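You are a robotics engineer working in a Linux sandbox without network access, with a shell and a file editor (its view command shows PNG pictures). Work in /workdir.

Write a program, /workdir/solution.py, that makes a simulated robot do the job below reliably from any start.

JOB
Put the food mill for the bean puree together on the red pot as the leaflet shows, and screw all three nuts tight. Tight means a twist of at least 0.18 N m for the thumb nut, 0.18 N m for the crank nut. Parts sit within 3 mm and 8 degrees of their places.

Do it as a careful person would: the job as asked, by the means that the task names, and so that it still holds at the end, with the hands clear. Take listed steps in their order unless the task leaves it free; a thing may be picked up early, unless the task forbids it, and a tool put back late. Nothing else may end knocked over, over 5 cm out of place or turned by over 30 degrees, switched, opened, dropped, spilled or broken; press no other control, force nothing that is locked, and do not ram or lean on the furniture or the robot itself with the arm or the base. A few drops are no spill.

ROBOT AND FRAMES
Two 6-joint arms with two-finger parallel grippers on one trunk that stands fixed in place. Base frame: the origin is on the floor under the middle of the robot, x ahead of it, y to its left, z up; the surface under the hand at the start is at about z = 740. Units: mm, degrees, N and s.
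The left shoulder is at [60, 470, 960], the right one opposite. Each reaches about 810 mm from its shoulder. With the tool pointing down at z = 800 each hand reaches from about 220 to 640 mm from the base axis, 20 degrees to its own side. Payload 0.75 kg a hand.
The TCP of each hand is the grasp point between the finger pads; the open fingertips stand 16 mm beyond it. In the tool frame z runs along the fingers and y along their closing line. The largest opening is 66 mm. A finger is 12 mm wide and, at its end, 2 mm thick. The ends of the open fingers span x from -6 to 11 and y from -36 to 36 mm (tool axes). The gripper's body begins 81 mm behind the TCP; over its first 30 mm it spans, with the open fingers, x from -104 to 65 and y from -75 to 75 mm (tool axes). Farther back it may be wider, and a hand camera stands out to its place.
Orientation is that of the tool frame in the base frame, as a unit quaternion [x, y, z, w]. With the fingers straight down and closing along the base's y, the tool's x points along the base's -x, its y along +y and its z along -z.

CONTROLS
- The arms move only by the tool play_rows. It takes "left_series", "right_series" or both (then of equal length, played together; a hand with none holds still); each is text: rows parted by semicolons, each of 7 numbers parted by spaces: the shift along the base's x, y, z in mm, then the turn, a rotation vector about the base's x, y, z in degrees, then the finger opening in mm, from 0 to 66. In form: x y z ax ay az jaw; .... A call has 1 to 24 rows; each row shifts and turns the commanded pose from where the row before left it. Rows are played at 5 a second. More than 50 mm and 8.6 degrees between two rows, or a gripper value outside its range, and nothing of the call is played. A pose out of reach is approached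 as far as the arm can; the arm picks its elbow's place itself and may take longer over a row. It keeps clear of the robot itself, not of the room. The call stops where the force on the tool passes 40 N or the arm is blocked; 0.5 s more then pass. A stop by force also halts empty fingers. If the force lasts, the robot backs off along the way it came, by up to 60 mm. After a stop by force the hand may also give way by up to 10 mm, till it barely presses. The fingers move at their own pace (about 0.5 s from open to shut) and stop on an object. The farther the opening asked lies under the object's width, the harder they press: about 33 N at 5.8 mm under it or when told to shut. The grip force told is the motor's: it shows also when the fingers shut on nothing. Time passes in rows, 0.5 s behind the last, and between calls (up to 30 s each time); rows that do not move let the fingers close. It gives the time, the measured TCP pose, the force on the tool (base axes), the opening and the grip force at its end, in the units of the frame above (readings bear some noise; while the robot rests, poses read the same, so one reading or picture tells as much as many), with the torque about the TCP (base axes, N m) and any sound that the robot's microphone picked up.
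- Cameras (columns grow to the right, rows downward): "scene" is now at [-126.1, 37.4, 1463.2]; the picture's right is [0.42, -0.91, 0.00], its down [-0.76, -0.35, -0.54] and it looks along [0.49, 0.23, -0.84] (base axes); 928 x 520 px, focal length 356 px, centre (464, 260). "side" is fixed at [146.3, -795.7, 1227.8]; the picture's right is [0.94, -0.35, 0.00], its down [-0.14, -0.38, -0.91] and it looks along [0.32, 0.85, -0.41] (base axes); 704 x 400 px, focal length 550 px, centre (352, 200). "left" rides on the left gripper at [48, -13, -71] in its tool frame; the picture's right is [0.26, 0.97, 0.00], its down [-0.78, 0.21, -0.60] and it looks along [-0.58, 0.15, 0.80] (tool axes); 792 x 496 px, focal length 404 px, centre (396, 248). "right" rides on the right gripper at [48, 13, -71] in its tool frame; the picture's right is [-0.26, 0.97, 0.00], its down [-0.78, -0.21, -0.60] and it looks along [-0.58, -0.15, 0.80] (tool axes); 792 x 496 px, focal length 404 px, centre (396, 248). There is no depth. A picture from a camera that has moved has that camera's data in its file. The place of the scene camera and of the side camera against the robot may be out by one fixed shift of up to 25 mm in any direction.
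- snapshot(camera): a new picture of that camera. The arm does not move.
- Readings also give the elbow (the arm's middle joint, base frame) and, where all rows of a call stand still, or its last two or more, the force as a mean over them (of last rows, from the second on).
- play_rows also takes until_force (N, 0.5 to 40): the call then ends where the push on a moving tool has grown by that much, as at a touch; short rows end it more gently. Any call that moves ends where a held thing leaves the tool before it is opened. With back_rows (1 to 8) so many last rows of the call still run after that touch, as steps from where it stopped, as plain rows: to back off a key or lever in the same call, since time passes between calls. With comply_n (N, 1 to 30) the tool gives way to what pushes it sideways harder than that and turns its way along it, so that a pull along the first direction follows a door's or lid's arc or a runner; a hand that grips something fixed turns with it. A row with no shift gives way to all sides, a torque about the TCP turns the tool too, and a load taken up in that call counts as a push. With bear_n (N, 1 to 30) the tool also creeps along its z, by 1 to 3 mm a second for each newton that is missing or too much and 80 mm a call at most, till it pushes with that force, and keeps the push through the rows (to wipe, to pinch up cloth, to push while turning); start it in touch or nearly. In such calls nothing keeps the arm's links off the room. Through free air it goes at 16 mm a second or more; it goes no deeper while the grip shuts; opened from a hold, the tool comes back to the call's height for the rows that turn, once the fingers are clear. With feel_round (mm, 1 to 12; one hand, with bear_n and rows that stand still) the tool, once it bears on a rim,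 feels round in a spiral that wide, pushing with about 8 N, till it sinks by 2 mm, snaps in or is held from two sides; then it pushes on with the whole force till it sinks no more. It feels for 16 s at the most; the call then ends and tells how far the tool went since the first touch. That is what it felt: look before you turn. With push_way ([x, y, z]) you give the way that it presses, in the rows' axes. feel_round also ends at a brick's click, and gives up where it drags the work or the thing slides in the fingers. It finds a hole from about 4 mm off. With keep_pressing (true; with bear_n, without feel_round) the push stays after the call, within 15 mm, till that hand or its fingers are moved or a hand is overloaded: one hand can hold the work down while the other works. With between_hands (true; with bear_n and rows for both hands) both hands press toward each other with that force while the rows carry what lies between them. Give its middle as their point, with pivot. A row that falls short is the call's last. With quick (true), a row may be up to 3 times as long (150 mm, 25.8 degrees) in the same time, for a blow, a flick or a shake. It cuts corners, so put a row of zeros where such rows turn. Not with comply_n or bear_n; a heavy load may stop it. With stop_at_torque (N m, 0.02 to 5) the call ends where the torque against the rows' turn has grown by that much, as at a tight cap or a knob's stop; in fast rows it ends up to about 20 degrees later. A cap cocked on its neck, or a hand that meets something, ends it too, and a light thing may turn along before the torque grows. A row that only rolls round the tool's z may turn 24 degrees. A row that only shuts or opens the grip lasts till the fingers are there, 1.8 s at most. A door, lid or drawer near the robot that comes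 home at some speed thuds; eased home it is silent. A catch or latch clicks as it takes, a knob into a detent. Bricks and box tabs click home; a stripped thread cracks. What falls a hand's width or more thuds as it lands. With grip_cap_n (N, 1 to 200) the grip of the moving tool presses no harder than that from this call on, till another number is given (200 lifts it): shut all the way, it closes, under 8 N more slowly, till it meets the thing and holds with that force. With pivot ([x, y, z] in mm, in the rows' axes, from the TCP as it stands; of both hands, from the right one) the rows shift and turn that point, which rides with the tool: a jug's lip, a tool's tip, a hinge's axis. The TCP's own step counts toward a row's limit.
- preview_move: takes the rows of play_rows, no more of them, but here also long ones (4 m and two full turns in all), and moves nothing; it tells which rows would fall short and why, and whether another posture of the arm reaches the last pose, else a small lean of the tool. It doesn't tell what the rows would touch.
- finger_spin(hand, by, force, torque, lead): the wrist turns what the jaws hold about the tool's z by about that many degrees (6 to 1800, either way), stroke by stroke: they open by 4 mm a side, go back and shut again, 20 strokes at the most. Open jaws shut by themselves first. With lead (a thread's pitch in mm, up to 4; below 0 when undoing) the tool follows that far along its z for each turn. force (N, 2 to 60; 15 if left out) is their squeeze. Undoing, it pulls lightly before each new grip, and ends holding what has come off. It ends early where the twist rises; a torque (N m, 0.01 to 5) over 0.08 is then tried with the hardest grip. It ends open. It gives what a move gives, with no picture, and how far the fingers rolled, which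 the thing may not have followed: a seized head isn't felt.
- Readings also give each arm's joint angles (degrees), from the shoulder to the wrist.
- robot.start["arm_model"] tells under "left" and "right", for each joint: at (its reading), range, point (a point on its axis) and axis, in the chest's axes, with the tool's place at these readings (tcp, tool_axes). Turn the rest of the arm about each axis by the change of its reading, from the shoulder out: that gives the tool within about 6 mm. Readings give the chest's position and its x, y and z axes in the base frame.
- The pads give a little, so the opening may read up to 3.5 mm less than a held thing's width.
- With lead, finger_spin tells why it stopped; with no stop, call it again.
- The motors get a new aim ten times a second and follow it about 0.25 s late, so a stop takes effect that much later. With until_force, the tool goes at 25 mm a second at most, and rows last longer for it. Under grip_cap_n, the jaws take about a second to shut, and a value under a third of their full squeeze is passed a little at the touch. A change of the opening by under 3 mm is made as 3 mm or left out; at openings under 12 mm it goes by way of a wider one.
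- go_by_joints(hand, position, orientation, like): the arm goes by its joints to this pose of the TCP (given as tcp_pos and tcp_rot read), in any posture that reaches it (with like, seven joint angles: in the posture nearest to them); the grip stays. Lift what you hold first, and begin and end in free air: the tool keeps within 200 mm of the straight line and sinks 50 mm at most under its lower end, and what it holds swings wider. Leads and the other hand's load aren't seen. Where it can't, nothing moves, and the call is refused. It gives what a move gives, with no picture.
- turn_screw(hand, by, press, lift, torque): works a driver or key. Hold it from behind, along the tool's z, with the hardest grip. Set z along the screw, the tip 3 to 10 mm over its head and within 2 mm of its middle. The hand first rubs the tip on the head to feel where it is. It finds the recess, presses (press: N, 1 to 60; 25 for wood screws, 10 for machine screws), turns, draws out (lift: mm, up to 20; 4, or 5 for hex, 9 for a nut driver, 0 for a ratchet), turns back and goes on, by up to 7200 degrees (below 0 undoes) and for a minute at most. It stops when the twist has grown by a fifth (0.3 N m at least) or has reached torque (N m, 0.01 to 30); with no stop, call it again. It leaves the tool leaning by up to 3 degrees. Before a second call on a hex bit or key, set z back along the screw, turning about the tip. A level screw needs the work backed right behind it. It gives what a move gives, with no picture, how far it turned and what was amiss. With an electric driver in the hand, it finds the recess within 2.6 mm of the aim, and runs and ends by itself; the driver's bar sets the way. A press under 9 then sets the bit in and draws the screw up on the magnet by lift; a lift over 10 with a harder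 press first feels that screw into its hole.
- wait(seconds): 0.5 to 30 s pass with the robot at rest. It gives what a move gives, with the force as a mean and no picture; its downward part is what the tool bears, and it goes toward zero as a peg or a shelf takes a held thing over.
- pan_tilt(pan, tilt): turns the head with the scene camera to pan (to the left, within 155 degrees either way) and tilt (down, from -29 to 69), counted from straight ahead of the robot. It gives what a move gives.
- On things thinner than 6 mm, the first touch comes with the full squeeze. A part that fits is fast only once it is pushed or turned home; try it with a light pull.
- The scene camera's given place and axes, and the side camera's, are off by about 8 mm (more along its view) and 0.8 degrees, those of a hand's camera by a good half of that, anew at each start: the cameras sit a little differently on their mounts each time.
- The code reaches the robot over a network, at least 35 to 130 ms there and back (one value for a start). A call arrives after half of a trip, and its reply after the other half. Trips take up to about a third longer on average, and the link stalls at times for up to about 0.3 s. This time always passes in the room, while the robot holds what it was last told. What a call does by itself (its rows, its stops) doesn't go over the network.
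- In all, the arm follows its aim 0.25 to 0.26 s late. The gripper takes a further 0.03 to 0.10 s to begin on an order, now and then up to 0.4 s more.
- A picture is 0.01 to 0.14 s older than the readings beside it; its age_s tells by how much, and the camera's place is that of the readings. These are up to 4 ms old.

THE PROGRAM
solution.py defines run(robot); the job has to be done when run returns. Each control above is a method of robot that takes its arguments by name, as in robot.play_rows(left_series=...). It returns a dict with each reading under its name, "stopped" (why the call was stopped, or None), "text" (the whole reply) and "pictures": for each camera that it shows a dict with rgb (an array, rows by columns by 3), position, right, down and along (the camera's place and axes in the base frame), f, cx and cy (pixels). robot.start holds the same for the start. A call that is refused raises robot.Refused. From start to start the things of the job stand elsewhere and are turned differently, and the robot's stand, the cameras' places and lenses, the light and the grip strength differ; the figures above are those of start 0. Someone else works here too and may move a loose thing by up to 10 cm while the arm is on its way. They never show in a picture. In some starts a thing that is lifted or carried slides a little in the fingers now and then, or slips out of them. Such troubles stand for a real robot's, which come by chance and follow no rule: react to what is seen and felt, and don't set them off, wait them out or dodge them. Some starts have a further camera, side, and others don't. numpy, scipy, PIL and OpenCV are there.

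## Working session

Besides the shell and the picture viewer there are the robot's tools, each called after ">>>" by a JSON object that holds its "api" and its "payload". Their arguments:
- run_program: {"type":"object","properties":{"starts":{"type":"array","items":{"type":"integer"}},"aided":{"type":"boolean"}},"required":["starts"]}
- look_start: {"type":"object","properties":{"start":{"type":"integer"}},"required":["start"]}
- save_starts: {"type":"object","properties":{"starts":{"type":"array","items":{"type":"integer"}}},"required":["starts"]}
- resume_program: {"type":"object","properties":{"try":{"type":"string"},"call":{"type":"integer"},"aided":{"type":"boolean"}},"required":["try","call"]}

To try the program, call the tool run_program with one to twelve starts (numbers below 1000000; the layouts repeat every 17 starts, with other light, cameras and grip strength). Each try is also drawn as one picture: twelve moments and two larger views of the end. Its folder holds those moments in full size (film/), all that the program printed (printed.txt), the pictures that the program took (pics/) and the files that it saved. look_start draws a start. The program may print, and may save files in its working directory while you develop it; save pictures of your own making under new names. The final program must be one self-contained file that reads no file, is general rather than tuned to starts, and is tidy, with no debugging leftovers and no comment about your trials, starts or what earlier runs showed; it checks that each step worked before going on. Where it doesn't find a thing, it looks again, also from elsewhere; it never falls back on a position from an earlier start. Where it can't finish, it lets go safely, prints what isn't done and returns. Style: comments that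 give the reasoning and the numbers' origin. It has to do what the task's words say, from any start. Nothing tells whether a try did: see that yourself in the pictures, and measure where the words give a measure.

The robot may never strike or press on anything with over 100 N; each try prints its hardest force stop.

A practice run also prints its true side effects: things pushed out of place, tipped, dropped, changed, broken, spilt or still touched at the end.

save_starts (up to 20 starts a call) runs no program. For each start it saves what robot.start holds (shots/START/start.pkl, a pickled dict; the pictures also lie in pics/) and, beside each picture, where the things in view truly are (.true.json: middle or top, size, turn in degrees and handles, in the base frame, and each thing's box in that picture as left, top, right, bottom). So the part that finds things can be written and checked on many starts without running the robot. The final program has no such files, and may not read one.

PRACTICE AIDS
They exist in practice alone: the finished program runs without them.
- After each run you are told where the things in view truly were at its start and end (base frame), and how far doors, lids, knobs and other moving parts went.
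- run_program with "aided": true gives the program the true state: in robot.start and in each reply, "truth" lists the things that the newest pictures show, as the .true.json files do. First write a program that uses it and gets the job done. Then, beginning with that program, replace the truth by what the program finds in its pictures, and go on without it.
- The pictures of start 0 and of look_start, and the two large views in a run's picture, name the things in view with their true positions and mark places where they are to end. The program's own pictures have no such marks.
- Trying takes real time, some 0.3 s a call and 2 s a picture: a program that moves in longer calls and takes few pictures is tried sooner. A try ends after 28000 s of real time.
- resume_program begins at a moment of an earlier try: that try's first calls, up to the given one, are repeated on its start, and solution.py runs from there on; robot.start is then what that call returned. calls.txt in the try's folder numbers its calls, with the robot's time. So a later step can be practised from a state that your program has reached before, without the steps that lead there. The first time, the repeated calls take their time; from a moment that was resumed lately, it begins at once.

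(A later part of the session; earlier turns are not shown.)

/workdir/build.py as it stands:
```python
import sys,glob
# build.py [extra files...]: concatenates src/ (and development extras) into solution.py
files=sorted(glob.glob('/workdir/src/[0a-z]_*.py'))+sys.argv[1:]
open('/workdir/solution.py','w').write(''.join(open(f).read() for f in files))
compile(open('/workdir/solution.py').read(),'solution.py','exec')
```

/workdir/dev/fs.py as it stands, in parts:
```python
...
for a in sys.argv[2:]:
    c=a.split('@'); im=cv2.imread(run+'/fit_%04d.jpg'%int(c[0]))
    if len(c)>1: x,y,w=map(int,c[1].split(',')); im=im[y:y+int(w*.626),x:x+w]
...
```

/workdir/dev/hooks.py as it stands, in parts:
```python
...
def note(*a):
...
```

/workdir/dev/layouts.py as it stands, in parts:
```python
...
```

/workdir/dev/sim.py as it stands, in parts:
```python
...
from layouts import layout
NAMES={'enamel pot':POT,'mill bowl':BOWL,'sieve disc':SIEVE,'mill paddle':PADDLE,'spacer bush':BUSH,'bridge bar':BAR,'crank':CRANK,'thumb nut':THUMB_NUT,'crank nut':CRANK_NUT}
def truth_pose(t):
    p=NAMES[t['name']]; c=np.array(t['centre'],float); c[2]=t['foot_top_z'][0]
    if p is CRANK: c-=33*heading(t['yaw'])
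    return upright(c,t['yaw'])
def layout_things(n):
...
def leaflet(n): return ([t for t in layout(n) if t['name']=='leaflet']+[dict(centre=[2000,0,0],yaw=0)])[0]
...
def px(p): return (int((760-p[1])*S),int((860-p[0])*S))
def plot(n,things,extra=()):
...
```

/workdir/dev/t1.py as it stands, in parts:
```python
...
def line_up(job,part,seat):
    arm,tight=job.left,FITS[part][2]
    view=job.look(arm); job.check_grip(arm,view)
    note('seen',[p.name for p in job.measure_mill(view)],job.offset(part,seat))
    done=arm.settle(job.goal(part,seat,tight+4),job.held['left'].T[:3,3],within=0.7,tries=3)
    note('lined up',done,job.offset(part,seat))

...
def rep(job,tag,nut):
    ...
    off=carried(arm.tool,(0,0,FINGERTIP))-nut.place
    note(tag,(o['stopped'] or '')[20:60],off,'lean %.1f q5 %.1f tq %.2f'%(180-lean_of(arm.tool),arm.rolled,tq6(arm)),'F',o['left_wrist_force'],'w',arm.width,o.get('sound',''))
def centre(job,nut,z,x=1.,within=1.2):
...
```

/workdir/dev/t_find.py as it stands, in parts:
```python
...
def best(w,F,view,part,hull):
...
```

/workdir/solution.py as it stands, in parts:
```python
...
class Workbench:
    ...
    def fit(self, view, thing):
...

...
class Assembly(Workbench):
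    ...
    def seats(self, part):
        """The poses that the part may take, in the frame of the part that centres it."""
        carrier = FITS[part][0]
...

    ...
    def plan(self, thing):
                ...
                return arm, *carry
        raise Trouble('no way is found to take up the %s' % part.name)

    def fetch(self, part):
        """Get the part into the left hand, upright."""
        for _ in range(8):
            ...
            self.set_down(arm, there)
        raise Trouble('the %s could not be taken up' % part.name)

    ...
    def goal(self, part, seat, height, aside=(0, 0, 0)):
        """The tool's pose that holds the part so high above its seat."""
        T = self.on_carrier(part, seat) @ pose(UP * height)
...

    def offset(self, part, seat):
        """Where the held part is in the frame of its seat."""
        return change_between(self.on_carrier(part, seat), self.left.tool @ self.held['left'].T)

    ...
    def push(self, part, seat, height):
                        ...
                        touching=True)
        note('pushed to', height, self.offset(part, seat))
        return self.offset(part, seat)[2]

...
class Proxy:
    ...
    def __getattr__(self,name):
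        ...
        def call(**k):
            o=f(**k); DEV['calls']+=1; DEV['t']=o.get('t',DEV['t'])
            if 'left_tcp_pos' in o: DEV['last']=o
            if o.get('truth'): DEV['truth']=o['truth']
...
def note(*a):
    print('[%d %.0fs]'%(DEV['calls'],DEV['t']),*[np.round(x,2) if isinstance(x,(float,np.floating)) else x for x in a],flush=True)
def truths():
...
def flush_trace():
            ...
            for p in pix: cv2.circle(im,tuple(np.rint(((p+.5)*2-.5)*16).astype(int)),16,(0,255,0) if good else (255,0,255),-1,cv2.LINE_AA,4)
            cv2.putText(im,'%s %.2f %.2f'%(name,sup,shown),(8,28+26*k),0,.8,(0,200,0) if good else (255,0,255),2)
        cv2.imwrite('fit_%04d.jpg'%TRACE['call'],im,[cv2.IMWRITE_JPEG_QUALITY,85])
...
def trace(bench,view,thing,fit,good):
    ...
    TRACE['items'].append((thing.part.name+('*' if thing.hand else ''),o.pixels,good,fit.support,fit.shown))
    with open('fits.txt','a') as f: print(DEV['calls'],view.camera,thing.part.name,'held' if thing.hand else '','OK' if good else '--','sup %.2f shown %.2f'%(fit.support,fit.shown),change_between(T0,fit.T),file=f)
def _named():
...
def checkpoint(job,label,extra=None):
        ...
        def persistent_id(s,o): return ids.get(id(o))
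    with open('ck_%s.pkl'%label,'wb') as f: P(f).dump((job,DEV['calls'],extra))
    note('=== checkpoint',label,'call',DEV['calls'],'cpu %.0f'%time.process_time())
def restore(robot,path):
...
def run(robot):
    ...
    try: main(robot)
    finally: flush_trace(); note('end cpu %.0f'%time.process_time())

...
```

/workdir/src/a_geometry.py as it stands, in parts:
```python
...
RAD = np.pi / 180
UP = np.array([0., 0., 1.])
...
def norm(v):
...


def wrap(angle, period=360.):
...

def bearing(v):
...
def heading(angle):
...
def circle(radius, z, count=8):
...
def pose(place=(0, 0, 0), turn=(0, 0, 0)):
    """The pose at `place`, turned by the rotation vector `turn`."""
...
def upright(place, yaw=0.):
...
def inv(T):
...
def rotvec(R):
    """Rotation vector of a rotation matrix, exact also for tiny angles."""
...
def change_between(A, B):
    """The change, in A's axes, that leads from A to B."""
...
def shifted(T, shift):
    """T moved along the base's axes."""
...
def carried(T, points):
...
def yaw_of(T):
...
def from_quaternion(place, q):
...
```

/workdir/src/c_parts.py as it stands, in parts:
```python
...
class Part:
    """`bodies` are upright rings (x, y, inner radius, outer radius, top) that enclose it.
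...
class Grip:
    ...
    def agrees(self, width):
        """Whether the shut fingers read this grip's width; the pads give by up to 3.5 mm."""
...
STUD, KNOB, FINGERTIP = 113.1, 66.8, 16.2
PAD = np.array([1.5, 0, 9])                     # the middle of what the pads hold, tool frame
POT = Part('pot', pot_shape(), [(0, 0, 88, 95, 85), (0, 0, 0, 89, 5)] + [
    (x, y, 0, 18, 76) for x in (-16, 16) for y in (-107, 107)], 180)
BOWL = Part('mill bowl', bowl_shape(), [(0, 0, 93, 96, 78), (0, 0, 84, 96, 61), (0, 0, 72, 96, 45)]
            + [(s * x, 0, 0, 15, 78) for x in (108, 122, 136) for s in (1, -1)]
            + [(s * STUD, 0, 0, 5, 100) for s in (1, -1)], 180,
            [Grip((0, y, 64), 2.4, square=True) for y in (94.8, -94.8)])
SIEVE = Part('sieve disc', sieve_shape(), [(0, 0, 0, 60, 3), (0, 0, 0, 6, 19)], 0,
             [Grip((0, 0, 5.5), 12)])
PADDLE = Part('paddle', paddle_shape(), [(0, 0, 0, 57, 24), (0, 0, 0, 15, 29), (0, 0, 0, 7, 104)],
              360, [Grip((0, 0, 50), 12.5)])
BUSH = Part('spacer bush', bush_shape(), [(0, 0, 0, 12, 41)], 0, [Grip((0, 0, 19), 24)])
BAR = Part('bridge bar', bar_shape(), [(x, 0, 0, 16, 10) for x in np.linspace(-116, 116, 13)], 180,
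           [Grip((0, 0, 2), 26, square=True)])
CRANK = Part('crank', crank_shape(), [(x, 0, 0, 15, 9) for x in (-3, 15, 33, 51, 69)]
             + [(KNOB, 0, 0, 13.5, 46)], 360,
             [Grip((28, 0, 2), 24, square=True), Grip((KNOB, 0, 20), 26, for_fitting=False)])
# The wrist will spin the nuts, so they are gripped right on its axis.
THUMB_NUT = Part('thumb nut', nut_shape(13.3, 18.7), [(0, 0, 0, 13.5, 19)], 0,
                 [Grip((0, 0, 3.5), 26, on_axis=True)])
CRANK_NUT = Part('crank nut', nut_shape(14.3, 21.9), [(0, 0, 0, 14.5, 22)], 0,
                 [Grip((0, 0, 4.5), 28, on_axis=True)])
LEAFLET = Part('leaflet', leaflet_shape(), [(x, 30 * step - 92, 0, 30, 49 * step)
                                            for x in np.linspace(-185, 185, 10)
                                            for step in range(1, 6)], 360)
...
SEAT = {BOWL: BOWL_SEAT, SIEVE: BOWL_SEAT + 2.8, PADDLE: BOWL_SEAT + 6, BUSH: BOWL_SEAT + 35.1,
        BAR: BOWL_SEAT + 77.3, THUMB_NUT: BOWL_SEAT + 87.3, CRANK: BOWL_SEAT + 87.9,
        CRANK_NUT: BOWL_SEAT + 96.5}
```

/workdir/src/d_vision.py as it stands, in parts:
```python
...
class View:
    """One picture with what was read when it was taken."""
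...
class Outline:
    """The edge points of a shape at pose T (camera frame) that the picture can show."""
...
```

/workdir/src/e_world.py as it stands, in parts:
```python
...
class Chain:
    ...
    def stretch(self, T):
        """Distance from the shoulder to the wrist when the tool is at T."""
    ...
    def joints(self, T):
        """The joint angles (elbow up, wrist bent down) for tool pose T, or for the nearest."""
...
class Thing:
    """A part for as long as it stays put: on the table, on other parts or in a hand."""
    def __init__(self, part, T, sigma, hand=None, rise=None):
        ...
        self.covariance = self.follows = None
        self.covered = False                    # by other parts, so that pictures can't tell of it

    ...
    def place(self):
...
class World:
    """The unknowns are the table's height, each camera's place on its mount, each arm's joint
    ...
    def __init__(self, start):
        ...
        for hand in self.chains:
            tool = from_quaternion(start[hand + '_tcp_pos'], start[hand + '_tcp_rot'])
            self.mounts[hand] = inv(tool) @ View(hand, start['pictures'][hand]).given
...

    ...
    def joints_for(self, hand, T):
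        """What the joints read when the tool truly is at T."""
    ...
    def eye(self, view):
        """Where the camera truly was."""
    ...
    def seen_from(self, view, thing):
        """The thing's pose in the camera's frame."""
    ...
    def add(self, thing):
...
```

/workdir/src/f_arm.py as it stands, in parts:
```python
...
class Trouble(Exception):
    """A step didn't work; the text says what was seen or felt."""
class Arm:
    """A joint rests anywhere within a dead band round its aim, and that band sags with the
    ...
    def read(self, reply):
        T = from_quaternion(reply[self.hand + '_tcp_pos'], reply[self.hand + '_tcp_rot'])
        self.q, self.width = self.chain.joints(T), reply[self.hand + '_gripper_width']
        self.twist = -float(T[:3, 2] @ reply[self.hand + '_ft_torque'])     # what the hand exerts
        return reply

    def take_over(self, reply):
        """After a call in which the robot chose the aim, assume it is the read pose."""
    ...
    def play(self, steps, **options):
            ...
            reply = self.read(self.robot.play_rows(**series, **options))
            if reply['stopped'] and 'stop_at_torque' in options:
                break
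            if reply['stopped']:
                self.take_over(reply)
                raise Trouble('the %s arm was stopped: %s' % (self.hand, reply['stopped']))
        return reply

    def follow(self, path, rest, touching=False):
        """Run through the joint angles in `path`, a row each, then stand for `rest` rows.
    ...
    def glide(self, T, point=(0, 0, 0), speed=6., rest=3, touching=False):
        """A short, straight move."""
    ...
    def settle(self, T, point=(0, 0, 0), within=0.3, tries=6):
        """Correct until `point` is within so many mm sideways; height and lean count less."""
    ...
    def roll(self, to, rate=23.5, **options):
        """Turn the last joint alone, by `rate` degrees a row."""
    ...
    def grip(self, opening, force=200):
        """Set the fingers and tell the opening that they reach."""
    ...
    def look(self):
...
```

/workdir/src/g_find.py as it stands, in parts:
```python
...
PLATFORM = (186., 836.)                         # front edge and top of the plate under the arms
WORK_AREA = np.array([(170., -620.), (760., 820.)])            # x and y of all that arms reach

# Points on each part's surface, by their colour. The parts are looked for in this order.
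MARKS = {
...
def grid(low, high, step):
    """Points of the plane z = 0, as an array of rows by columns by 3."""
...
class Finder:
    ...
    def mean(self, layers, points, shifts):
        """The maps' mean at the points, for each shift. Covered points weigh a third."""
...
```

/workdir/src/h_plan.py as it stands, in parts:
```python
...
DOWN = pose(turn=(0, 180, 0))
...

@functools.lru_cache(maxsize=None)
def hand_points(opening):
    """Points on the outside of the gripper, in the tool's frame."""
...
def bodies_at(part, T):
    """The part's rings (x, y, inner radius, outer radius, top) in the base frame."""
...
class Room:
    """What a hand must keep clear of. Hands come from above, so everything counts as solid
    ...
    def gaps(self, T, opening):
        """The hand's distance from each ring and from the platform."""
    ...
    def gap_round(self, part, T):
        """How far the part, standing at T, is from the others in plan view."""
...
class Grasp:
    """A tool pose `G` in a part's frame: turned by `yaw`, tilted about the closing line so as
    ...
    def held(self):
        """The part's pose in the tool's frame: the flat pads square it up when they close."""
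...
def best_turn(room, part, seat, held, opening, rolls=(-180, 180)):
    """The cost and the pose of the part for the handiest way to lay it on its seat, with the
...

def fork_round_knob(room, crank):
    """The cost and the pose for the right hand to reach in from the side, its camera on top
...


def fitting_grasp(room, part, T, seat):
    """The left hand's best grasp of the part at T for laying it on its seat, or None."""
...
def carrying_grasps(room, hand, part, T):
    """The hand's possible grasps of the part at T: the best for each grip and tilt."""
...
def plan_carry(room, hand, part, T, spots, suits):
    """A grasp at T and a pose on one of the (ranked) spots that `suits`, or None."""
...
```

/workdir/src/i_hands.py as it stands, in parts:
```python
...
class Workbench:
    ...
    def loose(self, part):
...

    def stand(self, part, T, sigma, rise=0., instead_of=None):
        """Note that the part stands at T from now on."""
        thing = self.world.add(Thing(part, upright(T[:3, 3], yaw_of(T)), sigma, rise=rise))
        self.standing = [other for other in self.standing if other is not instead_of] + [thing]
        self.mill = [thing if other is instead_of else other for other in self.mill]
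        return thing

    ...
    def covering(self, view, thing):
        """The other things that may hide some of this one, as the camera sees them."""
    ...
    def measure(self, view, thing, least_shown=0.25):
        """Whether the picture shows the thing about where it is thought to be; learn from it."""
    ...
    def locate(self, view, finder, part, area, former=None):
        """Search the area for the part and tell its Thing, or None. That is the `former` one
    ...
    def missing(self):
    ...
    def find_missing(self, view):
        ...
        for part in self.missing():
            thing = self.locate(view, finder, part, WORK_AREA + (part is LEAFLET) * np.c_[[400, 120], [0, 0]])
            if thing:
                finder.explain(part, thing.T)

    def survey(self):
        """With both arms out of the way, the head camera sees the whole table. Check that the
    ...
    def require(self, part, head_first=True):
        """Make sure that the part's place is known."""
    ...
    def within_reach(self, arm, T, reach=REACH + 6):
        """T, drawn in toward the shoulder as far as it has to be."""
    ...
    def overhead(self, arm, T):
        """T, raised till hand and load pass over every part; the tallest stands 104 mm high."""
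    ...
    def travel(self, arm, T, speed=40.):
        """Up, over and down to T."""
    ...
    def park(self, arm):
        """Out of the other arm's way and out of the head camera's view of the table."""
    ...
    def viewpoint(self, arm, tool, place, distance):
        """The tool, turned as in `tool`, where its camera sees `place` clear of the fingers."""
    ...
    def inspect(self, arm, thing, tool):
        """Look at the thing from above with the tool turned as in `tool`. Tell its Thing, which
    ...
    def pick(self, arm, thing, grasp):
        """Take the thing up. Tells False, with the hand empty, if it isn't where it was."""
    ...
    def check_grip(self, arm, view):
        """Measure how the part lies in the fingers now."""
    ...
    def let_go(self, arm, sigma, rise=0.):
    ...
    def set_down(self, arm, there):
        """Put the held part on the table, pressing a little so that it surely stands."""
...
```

```bash
cd /workdir && cat > src/j_mill.py <<'E'


# ----------------------------------------------------------------------------------------
# Fetching the parts and laying them on their seats.
# ----------------------------------------------------------------------------------------

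# For each part: what centres it, the height above its seat where it is clear of everything
# below, and the heights where it can catch on an edge. All follow from the parts' sizes.
FITS = {BOWL: (POT, 59, [12]), SIEVE: (BOWL, 98, [8]), PADDLE: (SIEVE, 95, [15.8]),
        BUSH: (PADDLE, 75, [61, 53]), BAR: (BOWL, 33, [22.7, 10.6]),
        THUMB_NUT: (BOWL, 23, [12.7]), CRANK: (PADDLE, 22.2, [15.5, 8.1]),
        CRANK_NUT: (PADDLE, 38, [13.6])}
ON_THREAD = {THUMB_NUT: 7., CRANK_NUT: 9.2}     # how high a nut rests before it is turned
COVERS = {PADDLE: SIEVE, BAR: BUSH}

TOUCHED = (1.2, 1.2, .3, .5, .5, 1.5)           # the parts have 1 to 3 mm of play
PUSHED = (3, 3, .3, .5, .5, 4)
JUST_FITTED = (1, 1, 1.5, 1.5, 1.5, 2)


class Assembly(Workbench):
    def in_mill(self, part):
        return [thing for thing in self.mill if thing.part is part]

    def seats(self, part):
        """The poses that the part may take, in the frame of the part that centres it."""
        carrier = FITS[part][0]
        rise = UP * (SEAT[part] - SEAT.get(carrier, 0))
        if part is THUMB_NUT:
            studs = [pose(rise + (x, 0, 0)) for x in (STUD, -STUD)]
            taken = [inv(self.in_mill(BOWL)[0].T) @ nut.T for nut in self.in_mill(THUMB_NUT)]
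            return [T for T in studs if all(T[0, 3] * nut[0, 3] < 0 for nut in taken)][0]
        if part is PADDLE:
            along = crank_side(self.world, self.in_mill(BOWL)[0].T)
            return upright(rise, along - yaw_of(self.in_mill(SIEVE)[0].T))
        return pose(rise)

    def on_carrier(self, part, seat):
        return self.in_mill(FITS[part][0])[0].T @ seat

    # --- fetching ---

    def spots(self, room, part):
        """Free places on the table in the left hand's reach, each with a cost, best first."""
        places = grid(*WORK_AREA, 14.).reshape(-1, 3) + self.world.table * UP
        left, right = (np.hypot(*(places - arm.chain.shoulder)[:, :2].T)
                       for arm in (self.left, self.right))
        rings, radius = room.rings, min(part.bodies[0, 3], 60)
        gap = (np.hypot(places[:, :1] - rings[:, 0], places[:, 1:2] - rings[:, 1])
               - rings[:, 3]).min(1) - radius
        cost = (np.maximum(45 - gap, 0) / 2 + np.maximum(left - 530, 0) / 8
                + np.maximum(right - 540, 0) / 12)
        return [(cost[i], places[i]) for i in np.argsort(cost)
                if gap[i] > 10 and 230 < left[i] < 570 and self.on_table(places[i], radius)]

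    def plan(self, thing, *without):
        """The arm and the grasp to take the thing with, and where to put it down if the left
        hand can't take it straight to its seat. None if there is no way."""
        part, room = thing.part, self.room(thing, *without)
        seat = self.on_carrier(part, self.seats(part))
        grasp = fitting_grasp(room, part, thing.T, seat)
        if grasp:
            return self.left, grasp, None
        return self.plan_move(room, thing, lambda there: fitting_grasp(room, part, there, seat))

    def plan_move(self, room, thing, suits):
        spots = self.spots(room, thing.part)
        for arm in sorted((self.left, self.right),
                          key=lambda arm: norm(thing.place - arm.chain.shoulder)):
            carry = plan_carry(room, arm.hand, thing.part, thing.T, spots, suits)
            if carry:
                return arm, *carry
        return None

    def take(self, thing, planner):
        """Have a close look at the thing, then take it as the planner says, and put it down
        again if it says so."""
        arm, grasp, there = planner(thing)
        thing = self.inspect(arm, thing, thing.T @ grasp.G)
        plan = thing and planner(thing)
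        note('plan', thing and thing.part.name, plan and (plan[0].hand, plan[1].yaw, plan[1].tilt, plan[1].lean, plan[2] is not None and plan[2][:2, 3]))
        if plan and plan[0] is arm and self.pick(arm, thing, plan[1]) and plan[2] is not None:
            self.set_down(arm, plan[2])

    def fetch(self, part):
        """Get the part into the left hand, upright."""
        for _ in range(8):
            self.require(part)
            thing = min(self.loose(part), key=lambda t: norm(t.place - self.left.chain.shoulder))
            if self.plan(thing) is None:
                raise Trouble('no way is found to take up the %s' % part.name)
            self.take(thing, self.plan)
            if self.held['left']:
                return
        raise Trouble('the %s could not be taken up' % part.name)

    # --- fitting ---

    def measure_mill(self, view, sigma=None):
        """Tell which of the mill's Things the picture shows. After a touch, `sigma` says how far
        the pot and the bowl may have gone; the rest rides on the bowl."""
        seen, moved = [], np.eye(4)
        for i, former in enumerate(list(self.mill)):
            thing = former
            if sigma and i < 2:
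                thing = self.stand(former.part, former.T, sigma, former.rise, former)
            elif sigma:
                thing = self.stand(former.part, moved @ former.T, TOUCHED, None, former)
            thing.covered = former.covered
            if not thing.covered and self.measure(view, thing, least_shown=0.12):
                seen.append(thing)
            if i == 1:
                moved = thing.T @ inv(former.T)
        note('seen', [thing.part.name for thing in seen])
        return seen

    def goal(self, part, seat, height, aside=(0, 0, 0)):
        """The tool's pose that holds the part so high above its seat."""
        T = self.on_carrier(part, seat) @ pose(UP * height)
        return shifted(T, aside) @ inv(self.held['left'].T)

    def offset(self, part, seat):
        """Where the held part is in the frame of its seat."""
        return change_between(self.on_carrier(part, seat), self.left.tool @ self.held['left'].T)

    def approach(self, part, rolls):
        """Bring the held part to just above its close fit, and tell the seat."""
        arm, (_, clear, catches) = self.left, FITS[part]
        _, T = best_turn(self.room(), part, self.on_carrier(part, self.seats(part)),
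                         self.held['left'].T, arm.width + 14, rolls)
        seat = inv(self.on_carrier(part, np.eye(4))) @ T
        # From a little behind, the camera sees past the held part to its seat.
        behind = self.goal(part, seat, 0)[:3, 0] * (12 + min(part.bodies[0, 3], 60))
        self.travel(arm, self.overhead(arm, self.goal(part, seat, clear + 20, behind)), speed=30.)
        view = self.look(arm)
        point = self.check_grip(arm, view).place
        self.measure_mill(view, PUSHED if part is BOWL else None)
        arm.glide(self.within_reach(arm, self.goal(part, seat, clear + 12)), point, speed=12.)
        view = self.look(arm)
        self.check_grip(arm, view)
        self.measure_mill(view)
        arm.settle(self.within_reach(arm, self.goal(part, seat, clear + 12)), point, 1.5, 2)
        return seat

    def line_up(self, part, seat, sigma):
        arm, height = self.left, FITS[part][2][0] + 4.5
        arm.glide(self.goal(part, seat, height), self.held['left'].place, speed=8.)
        view = self.look(arm)
        self.check_grip(arm, view)
        self.measure_mill(view, sigma)
        arm.settle(self.goal(part, seat, height), self.held['left'].place, within=0.7, tries=3)
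        note('lined up', self.offset(part, seat))

    def push(self, part, seat, height):
        """Aim the part at that height, and tell whether it gets within 3.5 mm of it. If it is
        caught, rub it round in widening circles; the arm then presses with about 2 N a mm."""
        arm, T = self.left, self.goal(part, seat, height)
        arm.glide(T, self.held['left'].place, speed=2.5, touching=True)
        for radius in (2., 3.5, None):
            note('pushed to', height, self.offset(part, seat))
            if self.offset(part, seat)[2] < max(height, 0) + 3.5:
                return True
            if radius:
                path = [radius * min(1, (i + 1) / 4) * heading(60 * i) for i in range(12)]
                arm.follow([self.world.joints_for('left', shifted(T, aside))
                            for aside in path + [np.zeros(3)]], 2, touching=True)
        return False

    def insert(self, part, rolls=(-180, 180)):
        """Lower the held part on to its seat, or a nut on to its thread. Tells the seat."""
        arm, seat, rest = self.left, self.approach(part, rolls), ON_THREAD.get(part, 0.)
        heights = [catch - 7 for catch in FITS[part][2] if catch - 7 > rest + 3] + [rest - 3]
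        for attempt in range(4):
            self.line_up(part, seat, TOUCHED if attempt else None)
            if all(self.push(part, seat, height) for height in heights):
                # The hand may have come down while the part slid up in the fingers.
                self.check_grip(arm, self.look(arm))
                offset = self.offset(part, seat)
                note('inserted', offset)
                if offset[2] < rest + 3.2 and norm(offset[3:5]) < 3.5:
                    return seat
        raise Trouble('the %s does not go on to its seat' % part.name)

    def view_mill(self, sigma):
        """Measure the mill from above, with the fingers open and empty."""
        arm = self.left
        middle = self.mill[0].place + UP * SEAT[self.mill[-1].part]
        self.travel(arm, self.viewpoint(arm, level(arm.tool), middle, 260))
        return self.measure_mill(self.look(arm), sigma)

    def put_on(self, part):
        self.fetch(part)
        seat = self.insert(part)
        thing = self.let_go(self.left, JUST_FITTED, None)
        for below in self.in_mill(COVERS.get(part)):
            below.covered = True
        self.mill.append(thing)
        self.view_mill(TOUCHED)
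        note('placed', part.name, change_between(self.on_carrier(part, seat), self.mill[-1].T))
E
python - <<'E'
import re
p='/workdir/src/h_plan.py'; s=open(p).read()
s=s.replace('''def fork_round_knob(room, crank):''','''def crank_side(world, T):
    """Of the two ways along the bar of a mill at T, the one toward the right shoulder."""
    toward = bearing(world.chains['right'].shoulder - T[:3, 3])
    return toward + wrap(yaw_of(T) - toward, 180)


def fork_round_knob(room, crank):''')
s=s.replace('''@functools.lru_cache(maxsize=None)
def hand_points''','''def level(T):
    """The tool pose T, set straight down."""
    return upright(T[:3, 3], yaw_of(T @ DOWN)) @ DOWN


@functools.lru_cache(maxsize=None)
def hand_points''')
open(p,'w').write(s)
p='/workdir/src/i_hands.py'; s=open(p).read()
s=s.replace('''    def stand(self, part, T, sigma''','''    def on_table(self, place, radius):
        """With 15 mm to spare, for what the head camera may be out."""
        return cv2.pointPolygonTest(self.table_top, tuple(place[:2]), True) > radius + 15

    def stand(self, part, T, sigma''')
s=s.replace('''        self.standing = [other for other in self.standing if other is not instead_of] + [thing]
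        self.mill = [thing if other is instead_of else other for other in self.mill]
''','''        self.standing = [other for other in self.standing if other is not instead_of] + [thing]
        self.mill = [thing if other is instead_of else other for other in self.mill]
''')
s=s.replace('''            thing = self.locate(view, finder, part, WORK_AREA + (part is LEAFLET) * np.c_[[400, 120], [0, 0]])
''','''            thing = self.locate(view, finder, part, LEAFLET_AREA if part is LEAFLET else WORK_AREA)
''')
open(p,'w').write(s)
p='/workdir/src/f_arm.py'; s=open(p).read()
s=s.replace('''            if reply['stopped'] and 'stop_at_torque' in options:
                break
            if reply['stopped']:
                self.take_over(reply)
                raise''','''            if reply['stopped']:
                self.take_over(reply)
                if 'stop_at_torque' in options:
                    break
                raise''')
open(p,'w').write(s)
E
cat dev/t_find2.py; grep -n "leaflet" shots/*/pics/*scene.true.json -l | wc -l; python - <<'E'
exec(open('/workdir/dev/sim.py').read())
for n in range(17): print(n, leaflet(n)['centre'], leaflet(n)['yaw'], end=' | ')
E
```

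```text
exec(open('/workdir/dev/sim.py').read()); exec(open('/workdir/dev/surv.py').read())
import time
class R: pass
def block(w,view,hand,width=66):
    to_camera = inv(w.mount(hand))
    for corners in ([(7.8, 0, 16.2), (-1.8, 0, 16.2), (7.8, 2.5, 16.2), (-24, 6, -45),(-24, 29, -45), (20.5, 29, -45), (20.5, 4, -45)],[(18, 3, -28), (18, 24, -26), (31, 4, -46), (31, 32, -46), (-24, 6, -45),(-24, 32, -45)]):
        for side in (1, -1): view.block(carried(to_camera, (np.array(corners) + (0, width / 2, 0)) * (1, side, 1)), 3)
for path in sorted(glob.glob('/workdir/runs/*/survey.pkl'),key=lambda p:int(p.split('start')[1].split('/')[0])):
    n=int(path.split('start')[1].split('/')[0])
    if len(sys.argv)>1 and str(n) not in sys.argv[1:]: continue
    s,v=load_survey(path); w=World(s); line=''
    for view,_ in v[1:]:
        f=w.add(Thing(None,np.eye(4),[.1]*6,view.camera)); T,C=w.expect(view,f); w.learn(f,Fit(view,finger_shape(66),T,C))
        block(w,view,view.camera); F=Finder(w,view)
        for part,Tt in layout_things(n%17):
            Tc=inv(w.eye(view))@Tt; o=Outline(view,part.shape,Tc)
            if len(o)<.75*o.possible or norm(Tc[:3,3])>600: continue
            out=[]
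            for sc,T in F.search(part,Tt[:2,3]+np.array([[-78],[78]])):
                th=w.add(Thing(part,T,(2,2,.2,.1,.1,4),rise=0.)); Tc,C=w.expect(view,th); C[:2]=C[:,:2]=0; C[0,0]=C[1,1]=9; f=Fit(view,part.shape,Tc,C); w.things.remove(th)
                out.append((sc*f.support,sc,f.support,w.eye(view)@f.T if f.support else T))
            _,sc,sup,T=max(out,key=lambda e:e[0]); d=norm((T-Tt)[:2,3]); y=wrap(yaw_of(T)-yaw_of(Tt),part.period or 1)
            line+=' %s %d/%d'%(part.name.split()[-1][:2],100*sc,100*sup)+('!!%d'%d if d>45 else '')+('(y%d)'%y if abs(y)>8 else '')
        line+=' |'
    print(n,line,flush=True)
8
0 [739.0, 77.0, 873.0] -92.0 | 1 [693.0, 178.0, 873.0] -80.0 | 2 [806.0, 99.0, 873.0] -91.0 | 3 [2000, 0, 0] 0 | 4 [2000, 0, 0] 0 | 5 [2000, 0, 0] 0 | 6 [2000, 0, 0] 0 | 7 [730.0, 54.0, 873.0] -90.0 | 8 [2000, 0, 0] 0 | 9 [732.0, 331.0, 873.0] -87.0 | 10 [2000, 0, 0] 0 | 11 [2000, 0, 0] 0 | 12 [2000, 0, 0] 0 | 13 [2000, 0, 0] 0 | 14 [2000, 0, 0] 0 | 15 [2000, 0, 0] 0 | 16 [2000, 0, 0] 0 | 
```

```bash
cd /workdir && python - <<'E'
p='/workdir/src/g_find.py'; s=open(p).read()
s=s.replace('''WORK_AREA = np.array([(170., -620.), (760., 820.)])            # x and y of all that arms reach
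''','''WORK_AREA = np.array([(170., -620.), (760., 820.)])            # x and y of all that arms reach
LEAFLET_AREA = WORK_AREA + [(400, 0), (200, 0)]                # it stands behind the parts
''')
open(p,'w').write(s)
E
cat > src/k_nuts.py <<'E'


# ----------------------------------------------------------------------------------------
# Screwing the nuts on.
# ----------------------------------------------------------------------------------------

STROKE = (-166., 166.)          # the wrist rolls 175 degrees either way
LET_GO = 50.                    # an opening that clears the nut, and the knob beside it
# The job asks for 0.18 N m. Readings scatter by 0.04, so the aim lies that far above it twice.
TIGHT, TIGHT_ENOUGH = 0.28, 0.22


class Screwing(Assembly):
    def regrip(self, nut, roll, seat_height):
        """Open, roll back, set the wrist's axis on the nut and shut. Tells the nut's new Thing.
        The nut is gripped at one height all along, so that the fingers never touch the bar."""
        arm = self.left
        arm.grip(LET_GO)
        arm.roll(roll)
        self.drags.append(abs(arm.twist))
        fresh = self.world.add(Thing(nut.part, nut.T, (4, 4, 1.5, .3, .3, 1)))
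        if not self.measure(self.look(arm), fresh, least_shown=0.1):
            raise Trouble('the %s is not seen on its thread' % nut.part.name)
        nut = self.stand(nut.part, fresh.T, JUST_FITTED, None, nut)
        tip, T = np.array([.8, 0, FINGERTIP]), level(arm.tool)
        T = shifted(T, np.r_[nut.place[:2], seat_height + 6.5] - carried(T, tip))
        for _ in range(2):
            error = arm.error(T, tip)
            if norm(error[:2]) > 1.6 or abs(error[2]) > 2.5:
                arm.glide(T, tip, rest=1)
        arm.grip(0)
        note('regrip: nut up', nut.place[2] - seat_height, nut.place[:2], 'err', arm.error(T, tip)[:5], 'w', arm.width, 'drag', self.drags[-1])
        if not nut.part.grips[0].agrees(arm.width):
            raise Trouble('the %s is not between the fingers' % nut.part.name)
        return nut

    def tighten(self):
        """Turn on in steps of 3 degrees, each of which adds about 0.06 N m once the nut bears.
        Tells whether it got tight. Weak fingers may slip a little short of the aim."""
        arm, twists, drag = self.left, [0.], float(np.median(self.drags))
        for _ in range(16):
            arm.roll(arm.rolled + 3.5)
            twists.append(arm.twist - drag)
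            if np.mean(twists[-2:]) > TIGHT:
                break
        note('tighten', drag, np.array(twists))
        return np.mean(twists[-2:]) > TIGHT or np.mean(twists[-5:]) > TIGHT_ENOUGH

    def screw(self, nut, seat, rolls):
        """Run the nut down stroke by stroke till the twist rises, then tighten it."""
        arm, height = self.left, self.on_carrier(nut.part, seat)[2, 3]
        self.drags, turned = [], 0.
        while turned < 360 * (ON_THREAD[nut.part] + 4):        # the pitch is about 1 mm
            start = arm.rolled
            stopped = start < rolls[1] - 15 and arm.roll(rolls[1], 11., stop_at_torque=0.11)['stopped']
            turned += max(arm.rolled - start, 90)
            note('stroke', turned / 360, arm.twist, stopped and stopped[20:70])
            if stopped:
                # Fingers along the bar can't push the nut aside with its own twist.
                nut = self.regrip(nut, np.clip(arm.rolled - 40, rolls[0], rolls[1] - 60), height)
                if self.tighten():
                    arm.grip(LET_GO)
                    return nut
            nut = self.regrip(nut, rolls[0], height)
        raise Trouble('the %s does not get tight' % nut.part.name)

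    def set_nut(self, part, rolls):
        """Put a nut on its thread. The fingers stay shut on it."""
        self.fetch(part)
        seat = self.insert(part, (rolls[0], rolls[1] - 40))
        nut = self.stand(part, self.left.tool @ self.held['left'].T, JUST_FITTED, None)
        self.held['left'] = None
        self.mill.append(nut)
        return nut, seat

    def leave_nut(self):
        self.rise(self.left)
        self.left.jaw = self.left.OPEN
        self.view_mill(PUSHED)

    def screw_thumb_nut(self):
        self.screw(*self.set_nut(THUMB_NUT, STROKE), STROKE)
        self.leave_nut()

    def hold_crank(self, T):
        """Slide the right hand's fingers round the knob, so that the crank can't turn along."""
        arm, crank = self.right, self.in_mill(CRANK)[0]
        G = inv(crank.T) @ T
        arm.jaw = LET_GO
        self.travel(arm, crank.T @ G @ pose((0, 0, -110)), speed=30.)
        for distance in (45, 0):
            # This posture is new to the arm's model, so the knob is measured from here.
            view = self.look(arm)
            fresh = self.world.add(Thing(CRANK, crank.T, (5, 5, 5, .5, .5, 2)))
            if not self.measure(view, fresh, least_shown=0.1):
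                raise Trouble('the crank is not seen by the right hand')
            note('knob', change_between(crank.T, fresh.T))
            crank = fresh
            arm.glide(crank.T @ G @ pose((0, 0, -distance)), FORK)
            arm.settle(crank.T @ G @ pose((0, 0, -distance)), FORK, within=1.5, tries=2)
        arm.grip(30)

    def release_crank(self):
        arm = self.right
        arm.grip(LET_GO)
        arm.glide(arm.tool @ pose((0, 0, -90)), speed=10.)
        self.park(arm)
        arm.jaw = arm.OPEN

    def screw_crank_nut(self):
        crank = self.in_mill(CRANK)[0]
        cost, fork = fork_round_knob(self.room(crank), crank.T)
        note('fork', cost, fork[:3, 3], fork[:3, 2])
        # The long side of the left gripper's body has to keep 60 degrees off the right hand.
        away = wrap(bearing(crank.place - self.left.chain.shoulder) - bearing(-fork[:3, 2]))
        rolls = max((STROKE[0], away - 60), (away + 60, STROKE[1]), key=np.diff)
        note('rolls', away, rolls)
        nut, seat = self.set_nut(CRANK_NUT, rolls)
        self.hold_crank(fork)
        self.screw(nut, seat, rolls)
        self.release_crank()
        self.leave_nut()
E
cat > dev/hooks.py <<'E'


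# ======================= development hooks =======================
import pickle, os, time, sys
np.set_printoptions(suppress=True, linewidth=220, precision=2)
NAMES={'enamel pot':POT,'mill bowl':BOWL,'sieve disc':SIEVE,'mill paddle':PADDLE,'spacer bush':BUSH,'bridge bar':BAR,'crank':CRANK,'thumb nut':THUMB_NUT,'crank nut':CRANK_NUT}
DEV={'calls':0,'t':0,'truth':{},'n':0,'last':None}
class Proxy:
    def __init__(self,robot): self._r=robot; self.start=robot.start; self.Refused=robot.Refused
    def __getattr__(self,name):
        f=getattr(self._r,name)
        def call(**k):
            o=f(**k); DEV['calls']+=1; DEV['t']=o.get('t',DEV['t'])
            if 'left_tcp_pos' in o: DEV['last']=o
            if o.get('sound'): note('SOUND',o['sound'])
            if o.get('stopped') and 'torque' not in o['stopped']: note('STOPPED',o['stopped'])
            if o.get('truth'):
                DEV['truth']=o['truth']
                with open('truth.txt','a') as g:
                    for t in truths():
                        if t['name'] in NAMES: print(DEV['calls'],t['name'],t['centre'],'yaw',t['yaw'],'tilt',t['tilt'],t['foot_top_z'],file=g)
            return o
        return call
def note(*a):
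    with open('notes.txt','a') as f: print('[%d %.0fs]'%(DEV['calls'],DEV['t']),*[np.round(x,2) if isinstance(x,(float,np.floating)) else x for x in a],file=f)
def truths():
    t=DEV['truth']; return t['things'] if isinstance(t,dict) else t
TRACE={'view':None,'items':[]}
def flush_trace():
    v=TRACE['view']
    if v is not None and TRACE['items']:
        im=cv2.resize(TRACE['rgb'][...,::-1],None,fx=2,fy=2,interpolation=cv2.INTER_CUBIC)
        for k,(name,pix,good,sup,shown) in enumerate(TRACE['items']):
            for p in pix: cv2.circle(im,tuple(np.rint(((p+.5)*2-.5)*16).astype(int)),16,(0,255,0) if good else (255,0,255),-1,cv2.LINE_AA,4)
            cv2.putText(im,'%s %.2f %.2f'%(name,sup,shown),(8,28+26*k),0,.8,(0,200,0) if good else (255,0,255),2)
        cv2.imwrite('fit_%04d.jpg'%TRACE['call'],im,[cv2.IMWRITE_JPEG_QUALITY,70])
    TRACE['items']=[]
def trace(bench,view,thing,fit,good):
    if view is not TRACE['view']: flush_trace(); TRACE.update(view=view,rgb=view.rgb,call=DEV['calls'])
    T0=bench.world.seen_from(view,thing)
    o=Outline(view,thing.part.shape,fit.T,bench.covering(view,thing))
    TRACE['items'].append((thing.part.name+('*' if thing.hand else ''),o.pixels,good,fit.support,fit.shown))
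    with open('fits.txt','a') as f: print(DEV['calls'],view.camera,thing.part.name,'held' if thing.hand else '','OK' if good else '--','sup %.2f shown %.2f'%(fit.support,fit.shown),change_between(T0,fit.T),file=f)
def _named():
    out={k:v for k,v in globals().items() if isinstance(v,Part) or (isinstance(v,type) and v.__module__==Part.__module__)}
    for k,v in list(out.items()):
        if isinstance(v,Part):
            for i,g in enumerate(v.grips): out['%s.%d'%(k,i)]=g
    return out
def checkpoint(job,label,extra=None):
    flush_trace()
    ids={id(v):k for k,v in _named().items()}; ids[id(job.robot)]='robot'
    class P(pickle.Pickler):
        def persistent_id(s,o): return ids.get(id(o))
    with open('ck_%s.pkl'%label,'wb') as f: P(f).dump((job,DEV['calls'],extra))
    note('=== checkpoint',label,'call',DEV['calls'],'cpu %.0f'%time.process_time())
def restore(robot,path):
    names=_named(); names['robot']=robot
    class U(pickle.Unpickler):
        def persistent_load(s,k): return names[k]
    job,DEV['calls'],extra=U(open(path,'rb')).load()
    return job,extra
_run=globals().get('run')
def run(robot):
    robot=Proxy(robot)
    try: (globals().get('main') or _run)(robot)
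    finally: flush_trace(); note('end cpu %.0f'%time.process_time())
E
cat > dev/t2.py <<'E'

def main(robot):
    job=Screwing(robot)
    job.survey(); job.mill.append(job.loose(POT)[0])
    note('missing',[p.name for p in job.missing()])
    pot=job.mill[0]
    job.inspect(job.left,pot,upright((0,0,0),bearing(pot.place-job.left.chain.shoulder))@DOWN)
    for part in (BOWL,SIEVE,PADDLE,BUSH,BAR):
        job.put_on(part); checkpoint(job,part.name.split()[-1])
    job.put_on(CRANK); checkpoint(job,'crank')
    job.screw_thumb_nut(); checkpoint(job,'t1')
    job.screw_thumb_nut(); checkpoint(job,'t2')
E
python build.py dev/hooks.py dev/t2.py
```

```text
(no output)
```

```bash
cd /workdir && cat > dev/mock.py <<'E'
"""Kinematic dry run: python dev/mock.py LAYOUT[:seed] ... ; fake fits, real planning."""
exec(open('/workdir/dev/sim.py').read())
for _f in sorted(glob.glob('/workdir/src/z_*.py')): exec(compile(open(_f).read(),_f,'exec'))
import time,traceback
VERB=os.environ.get('V')
def note(*a):
    if VERB or a[0] in('plan','site','fork','TROUBLE','blocker'): LOG.append(' '.join(str(np.round(x,1) if isinstance(x,(float,np.floating,np.ndarray)) else x) for x in a))
def trace(*a): pass
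def checkpoint(*a): pass
Arm.SAG=Arm.SAG*0; Arm.BAND=Arm.BAND*0; Arm.BAND_PER_LOAD=Arm.BAND_PER_LOAD*0
RealFinder=Finder; real_slopes=View.find_slopes
def quat(T):
    r=rotvec(T[:3,:3])*RAD; a=norm(r); return list(np.r_[r/max(a,1e-9)*np.sin(a/2),np.cos(a/2)])
def segdist(a,b,c,d):
    t=np.linspace(0,1,12)[:,None]; P=a+t*(b-a); Q=c+t*(d-c); return np.linalg.norm(P[:,None]-Q,axis=2).min()
class Mock:
    class Refused(Exception): pass
    def __init__(s,n,seed=None):
        s.start=pickle.load(open('/workdir/shots/%d/start.pkl'%n,'rb')); View.find_slopes=real_slopes
        s.w=World(s.start); s.hull=RealFinder(s.w,View('scene',s.start['pictures']['scene'])).table_top()
        f=glob.glob('/workdir/runs/018_start%d/survey.pkl'%n)
        if f:
            p=dict(pickle.load(open(f[0],'rb'))[1][0][1]); p['rgb']=cv2.imdecode(p['rgb'],1); s.hull=RealFinder(s.w,View('scene',p)).table_top()
        View.find_slopes=lambda v:None
        s.parts=[[p,T] for p,T in layout_things(n)]
        L=leaflet(n); pot=[T for p,T in s.parts if p is POT][0]
        s.parts.append([LEAFLET,upright((*L['centre'][:2],740),L['yaw']) if L['centre'][0]<1500 else upright((pot[0,3]+300,pot[1,3],740),-90)])
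        s.rng=np.random.default_rng(seed)
        if seed is not None: s.shuffle()
        s.first=[(p,T.copy()) for p,T in s.parts]
        s.T={h:from_quaternion(s.start[h+'_tcp_pos'],s.start[h+'_tcp_rot']) for h in('left','right')}
        s.width={'left':66.,'right':66.}; s.held={'left':None,'right':None}; s.calls=s.rows=s.pics=0; s.warned={}; s.turn={}; s.twist=0
    def shuffle(s):
        for e in s.parts:
            if e[0] is LEAFLET: continue
            for _ in range(200):
                big=e[0] in(POT,BOWL)
                T=upright(e[1][:3,3]+np.r_[s.rng.uniform(-1,1,2)*(35 if big else 80),0],yaw_of(e[1])+s.rng.uniform(-1,1)*(20 if big or e[0] is BAR else 180))
                room=Room(s.w,[Thing(p,t,[1]*6) for p,t in s.parts if t is not e[1]])
                B=bodies_at(e[0],T)
                if room.gap_round(e[0],T)>22 and all(cv2.pointPolygonTest(s.hull,tuple(b[:2]),True)>min(b[3],60) for b in B) and min(norm((T[:3,3]-c.shoulder)[:2]) for c in s.w.chains.values())<680: e[1]=T; break
    def warn(s,key,text,val):
        if key not in s.warned: s.warned[key]=[val,len(LOG),text]; LOG.append('')
        w=s.warned[key]
        if val<=w[0]: w[0]=val; LOG[w[1]]='   !! %s %.1f (call %d)'%(text,val,s.calls)
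    def reply(s,stopped=None):
        s.calls+=1; o={'stopped':stopped,'t':0,'pictures':{}}
        for h,T in s.T.items(): o.update({h+'_tcp_pos':list(T[:3,3]),h+'_tcp_rot':quat(T),h+'_gripper_width':s.width[h],h+'_ft_torque':list(-T[:3,2]*s.twist),h+'_wrist_force':[0,0,0]})
        return o
    def check(s,h):
        T=s.T[h]; held=s.held[h]; c=s.w.chains[h]; q=c.joints(T)
        if c.stretch(T)>598: s.warn((h,'reach',s.pics),h+' stretch',-c.stretch(T))
        if np.any(q<c.limits[:,0]+2) or np.any(q>c.limits[:,1]-2): s.warn((h,'lim',s.pics),h+' limit %s'%q.round(),0)
        for e in s.parts:
            if held and e is held[0] or norm((e[1]-T)[:2,3])>420: continue
            R=Room(s.w,[Thing(e[0],e[1],[1]*6)]); R.rings=R.rings[2:]
            near=norm((e[1]-T)[:2,3])<(130 if e[0] in(BOWL,POT) else 75 if e[0] is CRANK else 14)
            g=R.gaps(T,s.width[h])[:-1]
            if len(g) and g.min()<(0.01 if near else 3): s.warn((h,e[0].name,s.pics),'%s hand near %s'%(h,e[0].name),g.min())
            if held and held[0][0] is not POT and norm((held[0][1]-s.pot()[1])[:2,3])>5 and not(held[0][0] is THUMB_NUT and 105<norm((held[0][1]-s.pot()[1])[:2,3])<121) or held and held[0][0] is POT:
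                B=bodies_at(*held[0]); rr=R.rings[R.rings[:,4]>held[0][1][2,3]-3]
                if len(rr):
                    d=(np.hypot(B[:,:1]-rr[:,0],B[:,1:2]-rr[:,1])-B[:,3:4]-rr[:,3]).min()
                    if d<3: s.warn((h,'load',e[0].name,s.pics),'%s load near %s'%(held[0][0].name,e[0].name),d)
        g=Room(s.w,[]).gaps(T,s.width[h]).min()
        if g<4: s.warn((h,'stand',s.pics),h+' hand near stand',g)
        o='left' if h=='right' else 'right'
        if norm((s.T[o]-T)[:3,3])<330:
            d=np.linalg.norm(carried(T,hand_points(round(s.width[h])))[:,None]-carried(s.T[o],hand_points(round(s.width[o]))),axis=2).min()
            if d<14: s.warn(('hands',),'hands close',d)
    def pot(s): return [e for e in s.parts if e[0] is POT][0]
    def play_rows(s,left_series=None,right_series=None,**opt):
        h='left' if left_series else 'right'; rows=[[float(x) for x in r.split()] for r in (left_series or right_series).split(';')]
        assert len(rows)<=24
        for r in rows:
            r=np.array(r); T=s.T[h]; roll=norm(np.cross(r[3:6],T[:3,2]))<.5 and norm(r[:3])<.1; s.rows+=1
            assert norm(r[:3])<=50 and norm(r[3:6])<=(24 if roll else 8.6) and 0<=r[6]<=66,r
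            N=pose(turn=r[3:6])@T; N[:3,3]=T[:3,3]+r[:3]; s.T[h]=N; held=s.held[h]
            if held and r[6]>s.width[h]+1:
                e=held[0]; z=740.
                if e[0] is not POT and norm((e[1]-s.pot()[1])[:2,3])<(120 if e[0] is THUMB_NUT else 70): z+=SEAT[e[0]]+max(ON_THREAD.get(e[0],0)*(1-s.turn.get(id(e),0)/2160),0)
                e[1]=upright((*e[1][:2,3],z),yaw_of(e[1])); s.held[h]=held=None
            if not held:
                s.width[h]=r[6]
                if r[6]==0:
                    tip=carried(N,PAD); best=[]
                    for e in s.parts:
                        p=carried(inv(e[1]),tip)
                        if e[0] is POT: best.append((abs(norm(p[:2])-92)+abs(p[2]-68)/3,e,6))
                        if e[0] is BAR: best.append((abs(p[1])+max(abs(p[0])-100,0)+abs(p[2]-8),e,26))
                        best+=[(norm(p-g.place-7*UP),e,g.width) for g in e[0].grips]
                    d,e,w=min(best,key=lambda b:b[0])
                    if d<12: s.held[h]=held=(e,inv(N)@e[1]); s.width[h]=w-1
            s.twist=.07 if roll and norm(r[3:6])>.1 else 0
            if held:
                e=held[0]; e[1]=N@held[1]
                if roll and e[0] in ON_THREAD:
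                    s.turn[id(e)]=s.turn.get(id(e),0)+r[3:6]@T[:3,2]; s.twist+=max(s.turn[id(e)]-2160,0)*.02
                    if s.twist>.07+opt.get('stop_at_torque',9): return s.reply('x'*20+'the torque grew')
            if norm(r[:6])>0: s.check(h)
        return s.reply()
    def preview_move(s,**k): return s.reply()
    def pan_tilt(s,pan,tilt): return s.reply()
    def snapshot(s,camera):
        o=s.reply(); s.pics+=1; p=dict(s.start['pictures'][camera])
        E=s.T[camera]@s.w.mounts[camera] if camera!='scene' else pose((-126,22,1463))@upright((0,0,0),14)@pose(turn=(0,52,0))@np.array([[0,0,1,0],[-1,0,0,0],[0,-1,0,0],[0,0,0,1.]])
        p.update(position=E[:3,3],right=E[:3,0],down=E[:3,1],along=E[:3,2]); o['pictures'][camera]=p; return o
class Fit:
    def __init__(s,view,shape,guess,cov,others=()):
        s.camera,s.joints,s.given=view.camera,view.joints,view.given; s.T,s.support,s.shown=guess,0.,0.
        c=[]
        for p,T in M.parts:
            if p.shape is shape:
                T=inv(view.given)@T; off=yaw_of(inv(guess)@T); T=T@upright((0,0,0),wrap(off,p.period or 1e-3)-off); d=change_between(guess,T)
                c.append((d@np.linalg.solve(cov+np.eye(6)*.5,d),T))
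        if not c: return
        d,T=min(c,key=lambda e:e[0]); o=Outline(view,shape,T if d<40 else guess,others); s.shown=len(o)/max(o.possible,1)
        if d>40 or len(o)<12: return
        s.T,s.support=T,.7; s.root=np.linalg.cholesky(min(1,40/len(o))/.36*.7*o.gain.T@o.gain+1e-7*np.eye(6)).T; s.wish=np.zeros(6)
class Finder:
    def __init__(s,world,view): s.view=view; s.known=[]
    def table_top(s): return M.hull
    def explain(s,part,T): s.known.append((part,T))
    def search(s,part,area,allowed=None):
        return [(.5,T.copy()) for p,T in M.parts if p is part and T[2,3]<745 and np.all(T[:2,3]>area[0]) and np.all(T[:2,3]<area[1]) and not any(q is p and norm((U-T)[:3,3])<15 for q,U in s.known) and len(Outline(s.view,p.shape,inv(s.view.given)@T))>12]
if os.environ.get('T'): exec(open(os.environ['T']).read())
for a in sys.argv[1:]:
    n,*seed=map(int,a.split(':')); LOG=[]; M=Mock(n,*seed); t0=time.process_time()
    try: (globals().get('main') or run)(M)
    except Exception: LOG.append(traceback.format_exc(limit=-3))
    print('=== %s calls %d rows %d pics %d cpu %.0f'%(a,M.calls,M.rows,M.pics,time.process_time()-t0)); print('\n'.join(l for l in LOG if os.environ.get('Q') is None or not l.startswith('plan')),flush=True)
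    im=plot(n,[e for e in M.first if e[0] is not LEAFLET],[e for e in M.parts if e[0] is not LEAFLET]); cv2.polylines(im,[np.array([px(p[0]) for p in M.hull])],True,(0,100,200),1); cv2.imwrite('/tmp/mock_%s.png'%a.replace(':','_'),im)
E
cat >> dev/t2.py <<'E'
    job.screw_crank_nut()
E
T=dev/t2.py python dev/mock.py 9 2>&1 | cut -c1-200 | tail -50
```

```text
=== 9 calls 131 rows 930 pics 39 cpu 6
plan mill bowl ('left', 180, 0, 0, False)
   !! left hand near mill bowl 0.0 (call 30)
plan sieve disc ('right', 165, 28, 0, array([310., 150.]))
   !! right hand near sieve disc 0.0 (call 55)
plan sieve disc ('left', 45, 0, 0, False)
   !! left hand near sieve disc 0.0 (call 79)
plan paddle ('right', 285, 28, 0, array([310., 150.]))
plan paddle ('left', 105, 0, 0, False)
Traceback (most recent call last):
  File "<string>", line 9, in main
  File "/workdir/dev/../src/j_mill.py", line 192, in put_on
    self.fetch(part)
    ~~~~~~~~~~^^^^^^
  File "/workdir/dev/../src/j_mill.py", line 91, in fetch
    raise Trouble('no way is found to take up the %s' % part.name)
Trouble: no way is found to take up the spacer bush
```

```bash
cd /workdir && sed -i 's/if len(g) and g.min()<(0.01 if near else 3)/if len(g) and g.min()<(-1 if near else 3)/' dev/mock.py && grep -h "plan" runs/01[0-3]_start9/printed.txt; cat > /tmp/t.py <<'E'
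def main(robot):
    job=Screwing(robot)
    job.survey(); job.mill.append(job.loose(POT)[0])
    t=job.loose(BUSH)[0]; room=job.room(t); print(t.place)
    print([(c,g.yaw,g.tilt) for c,g in carrying_grasps(room,'right',BUSH,t.T)])
    for tilt in (20,28,35,45):
        print(tilt,min(job.right.chain.stretch(t.T@Grasp(BUSH.grips[0],y,tilt).G) for y in range(0,360,15)))
    print(len(job.spots(room,BUSH)),job.spots(room,BUSH)[:5])
E
T=/tmp/t.py python dev/mock.py 9 2>&1 | cut -c1-400 | tail -50
```

```text
[9 22s] plan mill bowl left 180 0 0 False
[39 79s] plan sieve disc right 210 35 0 [284. 164.]
[61 131s] plan sieve disc left 45 0 0 False
[91 188s] plan paddle right 240 20 0 [256. 150.]
[114 238s] plan paddle left 165 0 0 False
[142 292s] plan spacer bush right 330 35 0 [354. -18.]
[167 343s] plan spacer bush left 195 0 0 False
[200 404s] plan bridge bar left 180 0 -8 False
[597. -37. 740.]
[(np.float64(15.384801509130826), 330, 35)]
20 620.2631577006156
28 593.7741338110496
35 572.4065435749199
45 545.9317799498659
652 [(np.float64(6.009096837285426), array([352., -18., 740.])), (np.float64(7.3512538474915985), array([352.,  -4., 740.])), (np.float64(7.454633458862067), array([352.,  10., 740.])), (np.float64(7.722390279215806), array([366.,  -4., 740.])), (np.float64(8.800041305229911), array([240., 150., 740.]))]
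=== 9 calls 5 rows 47 pics 1 cpu 0
```

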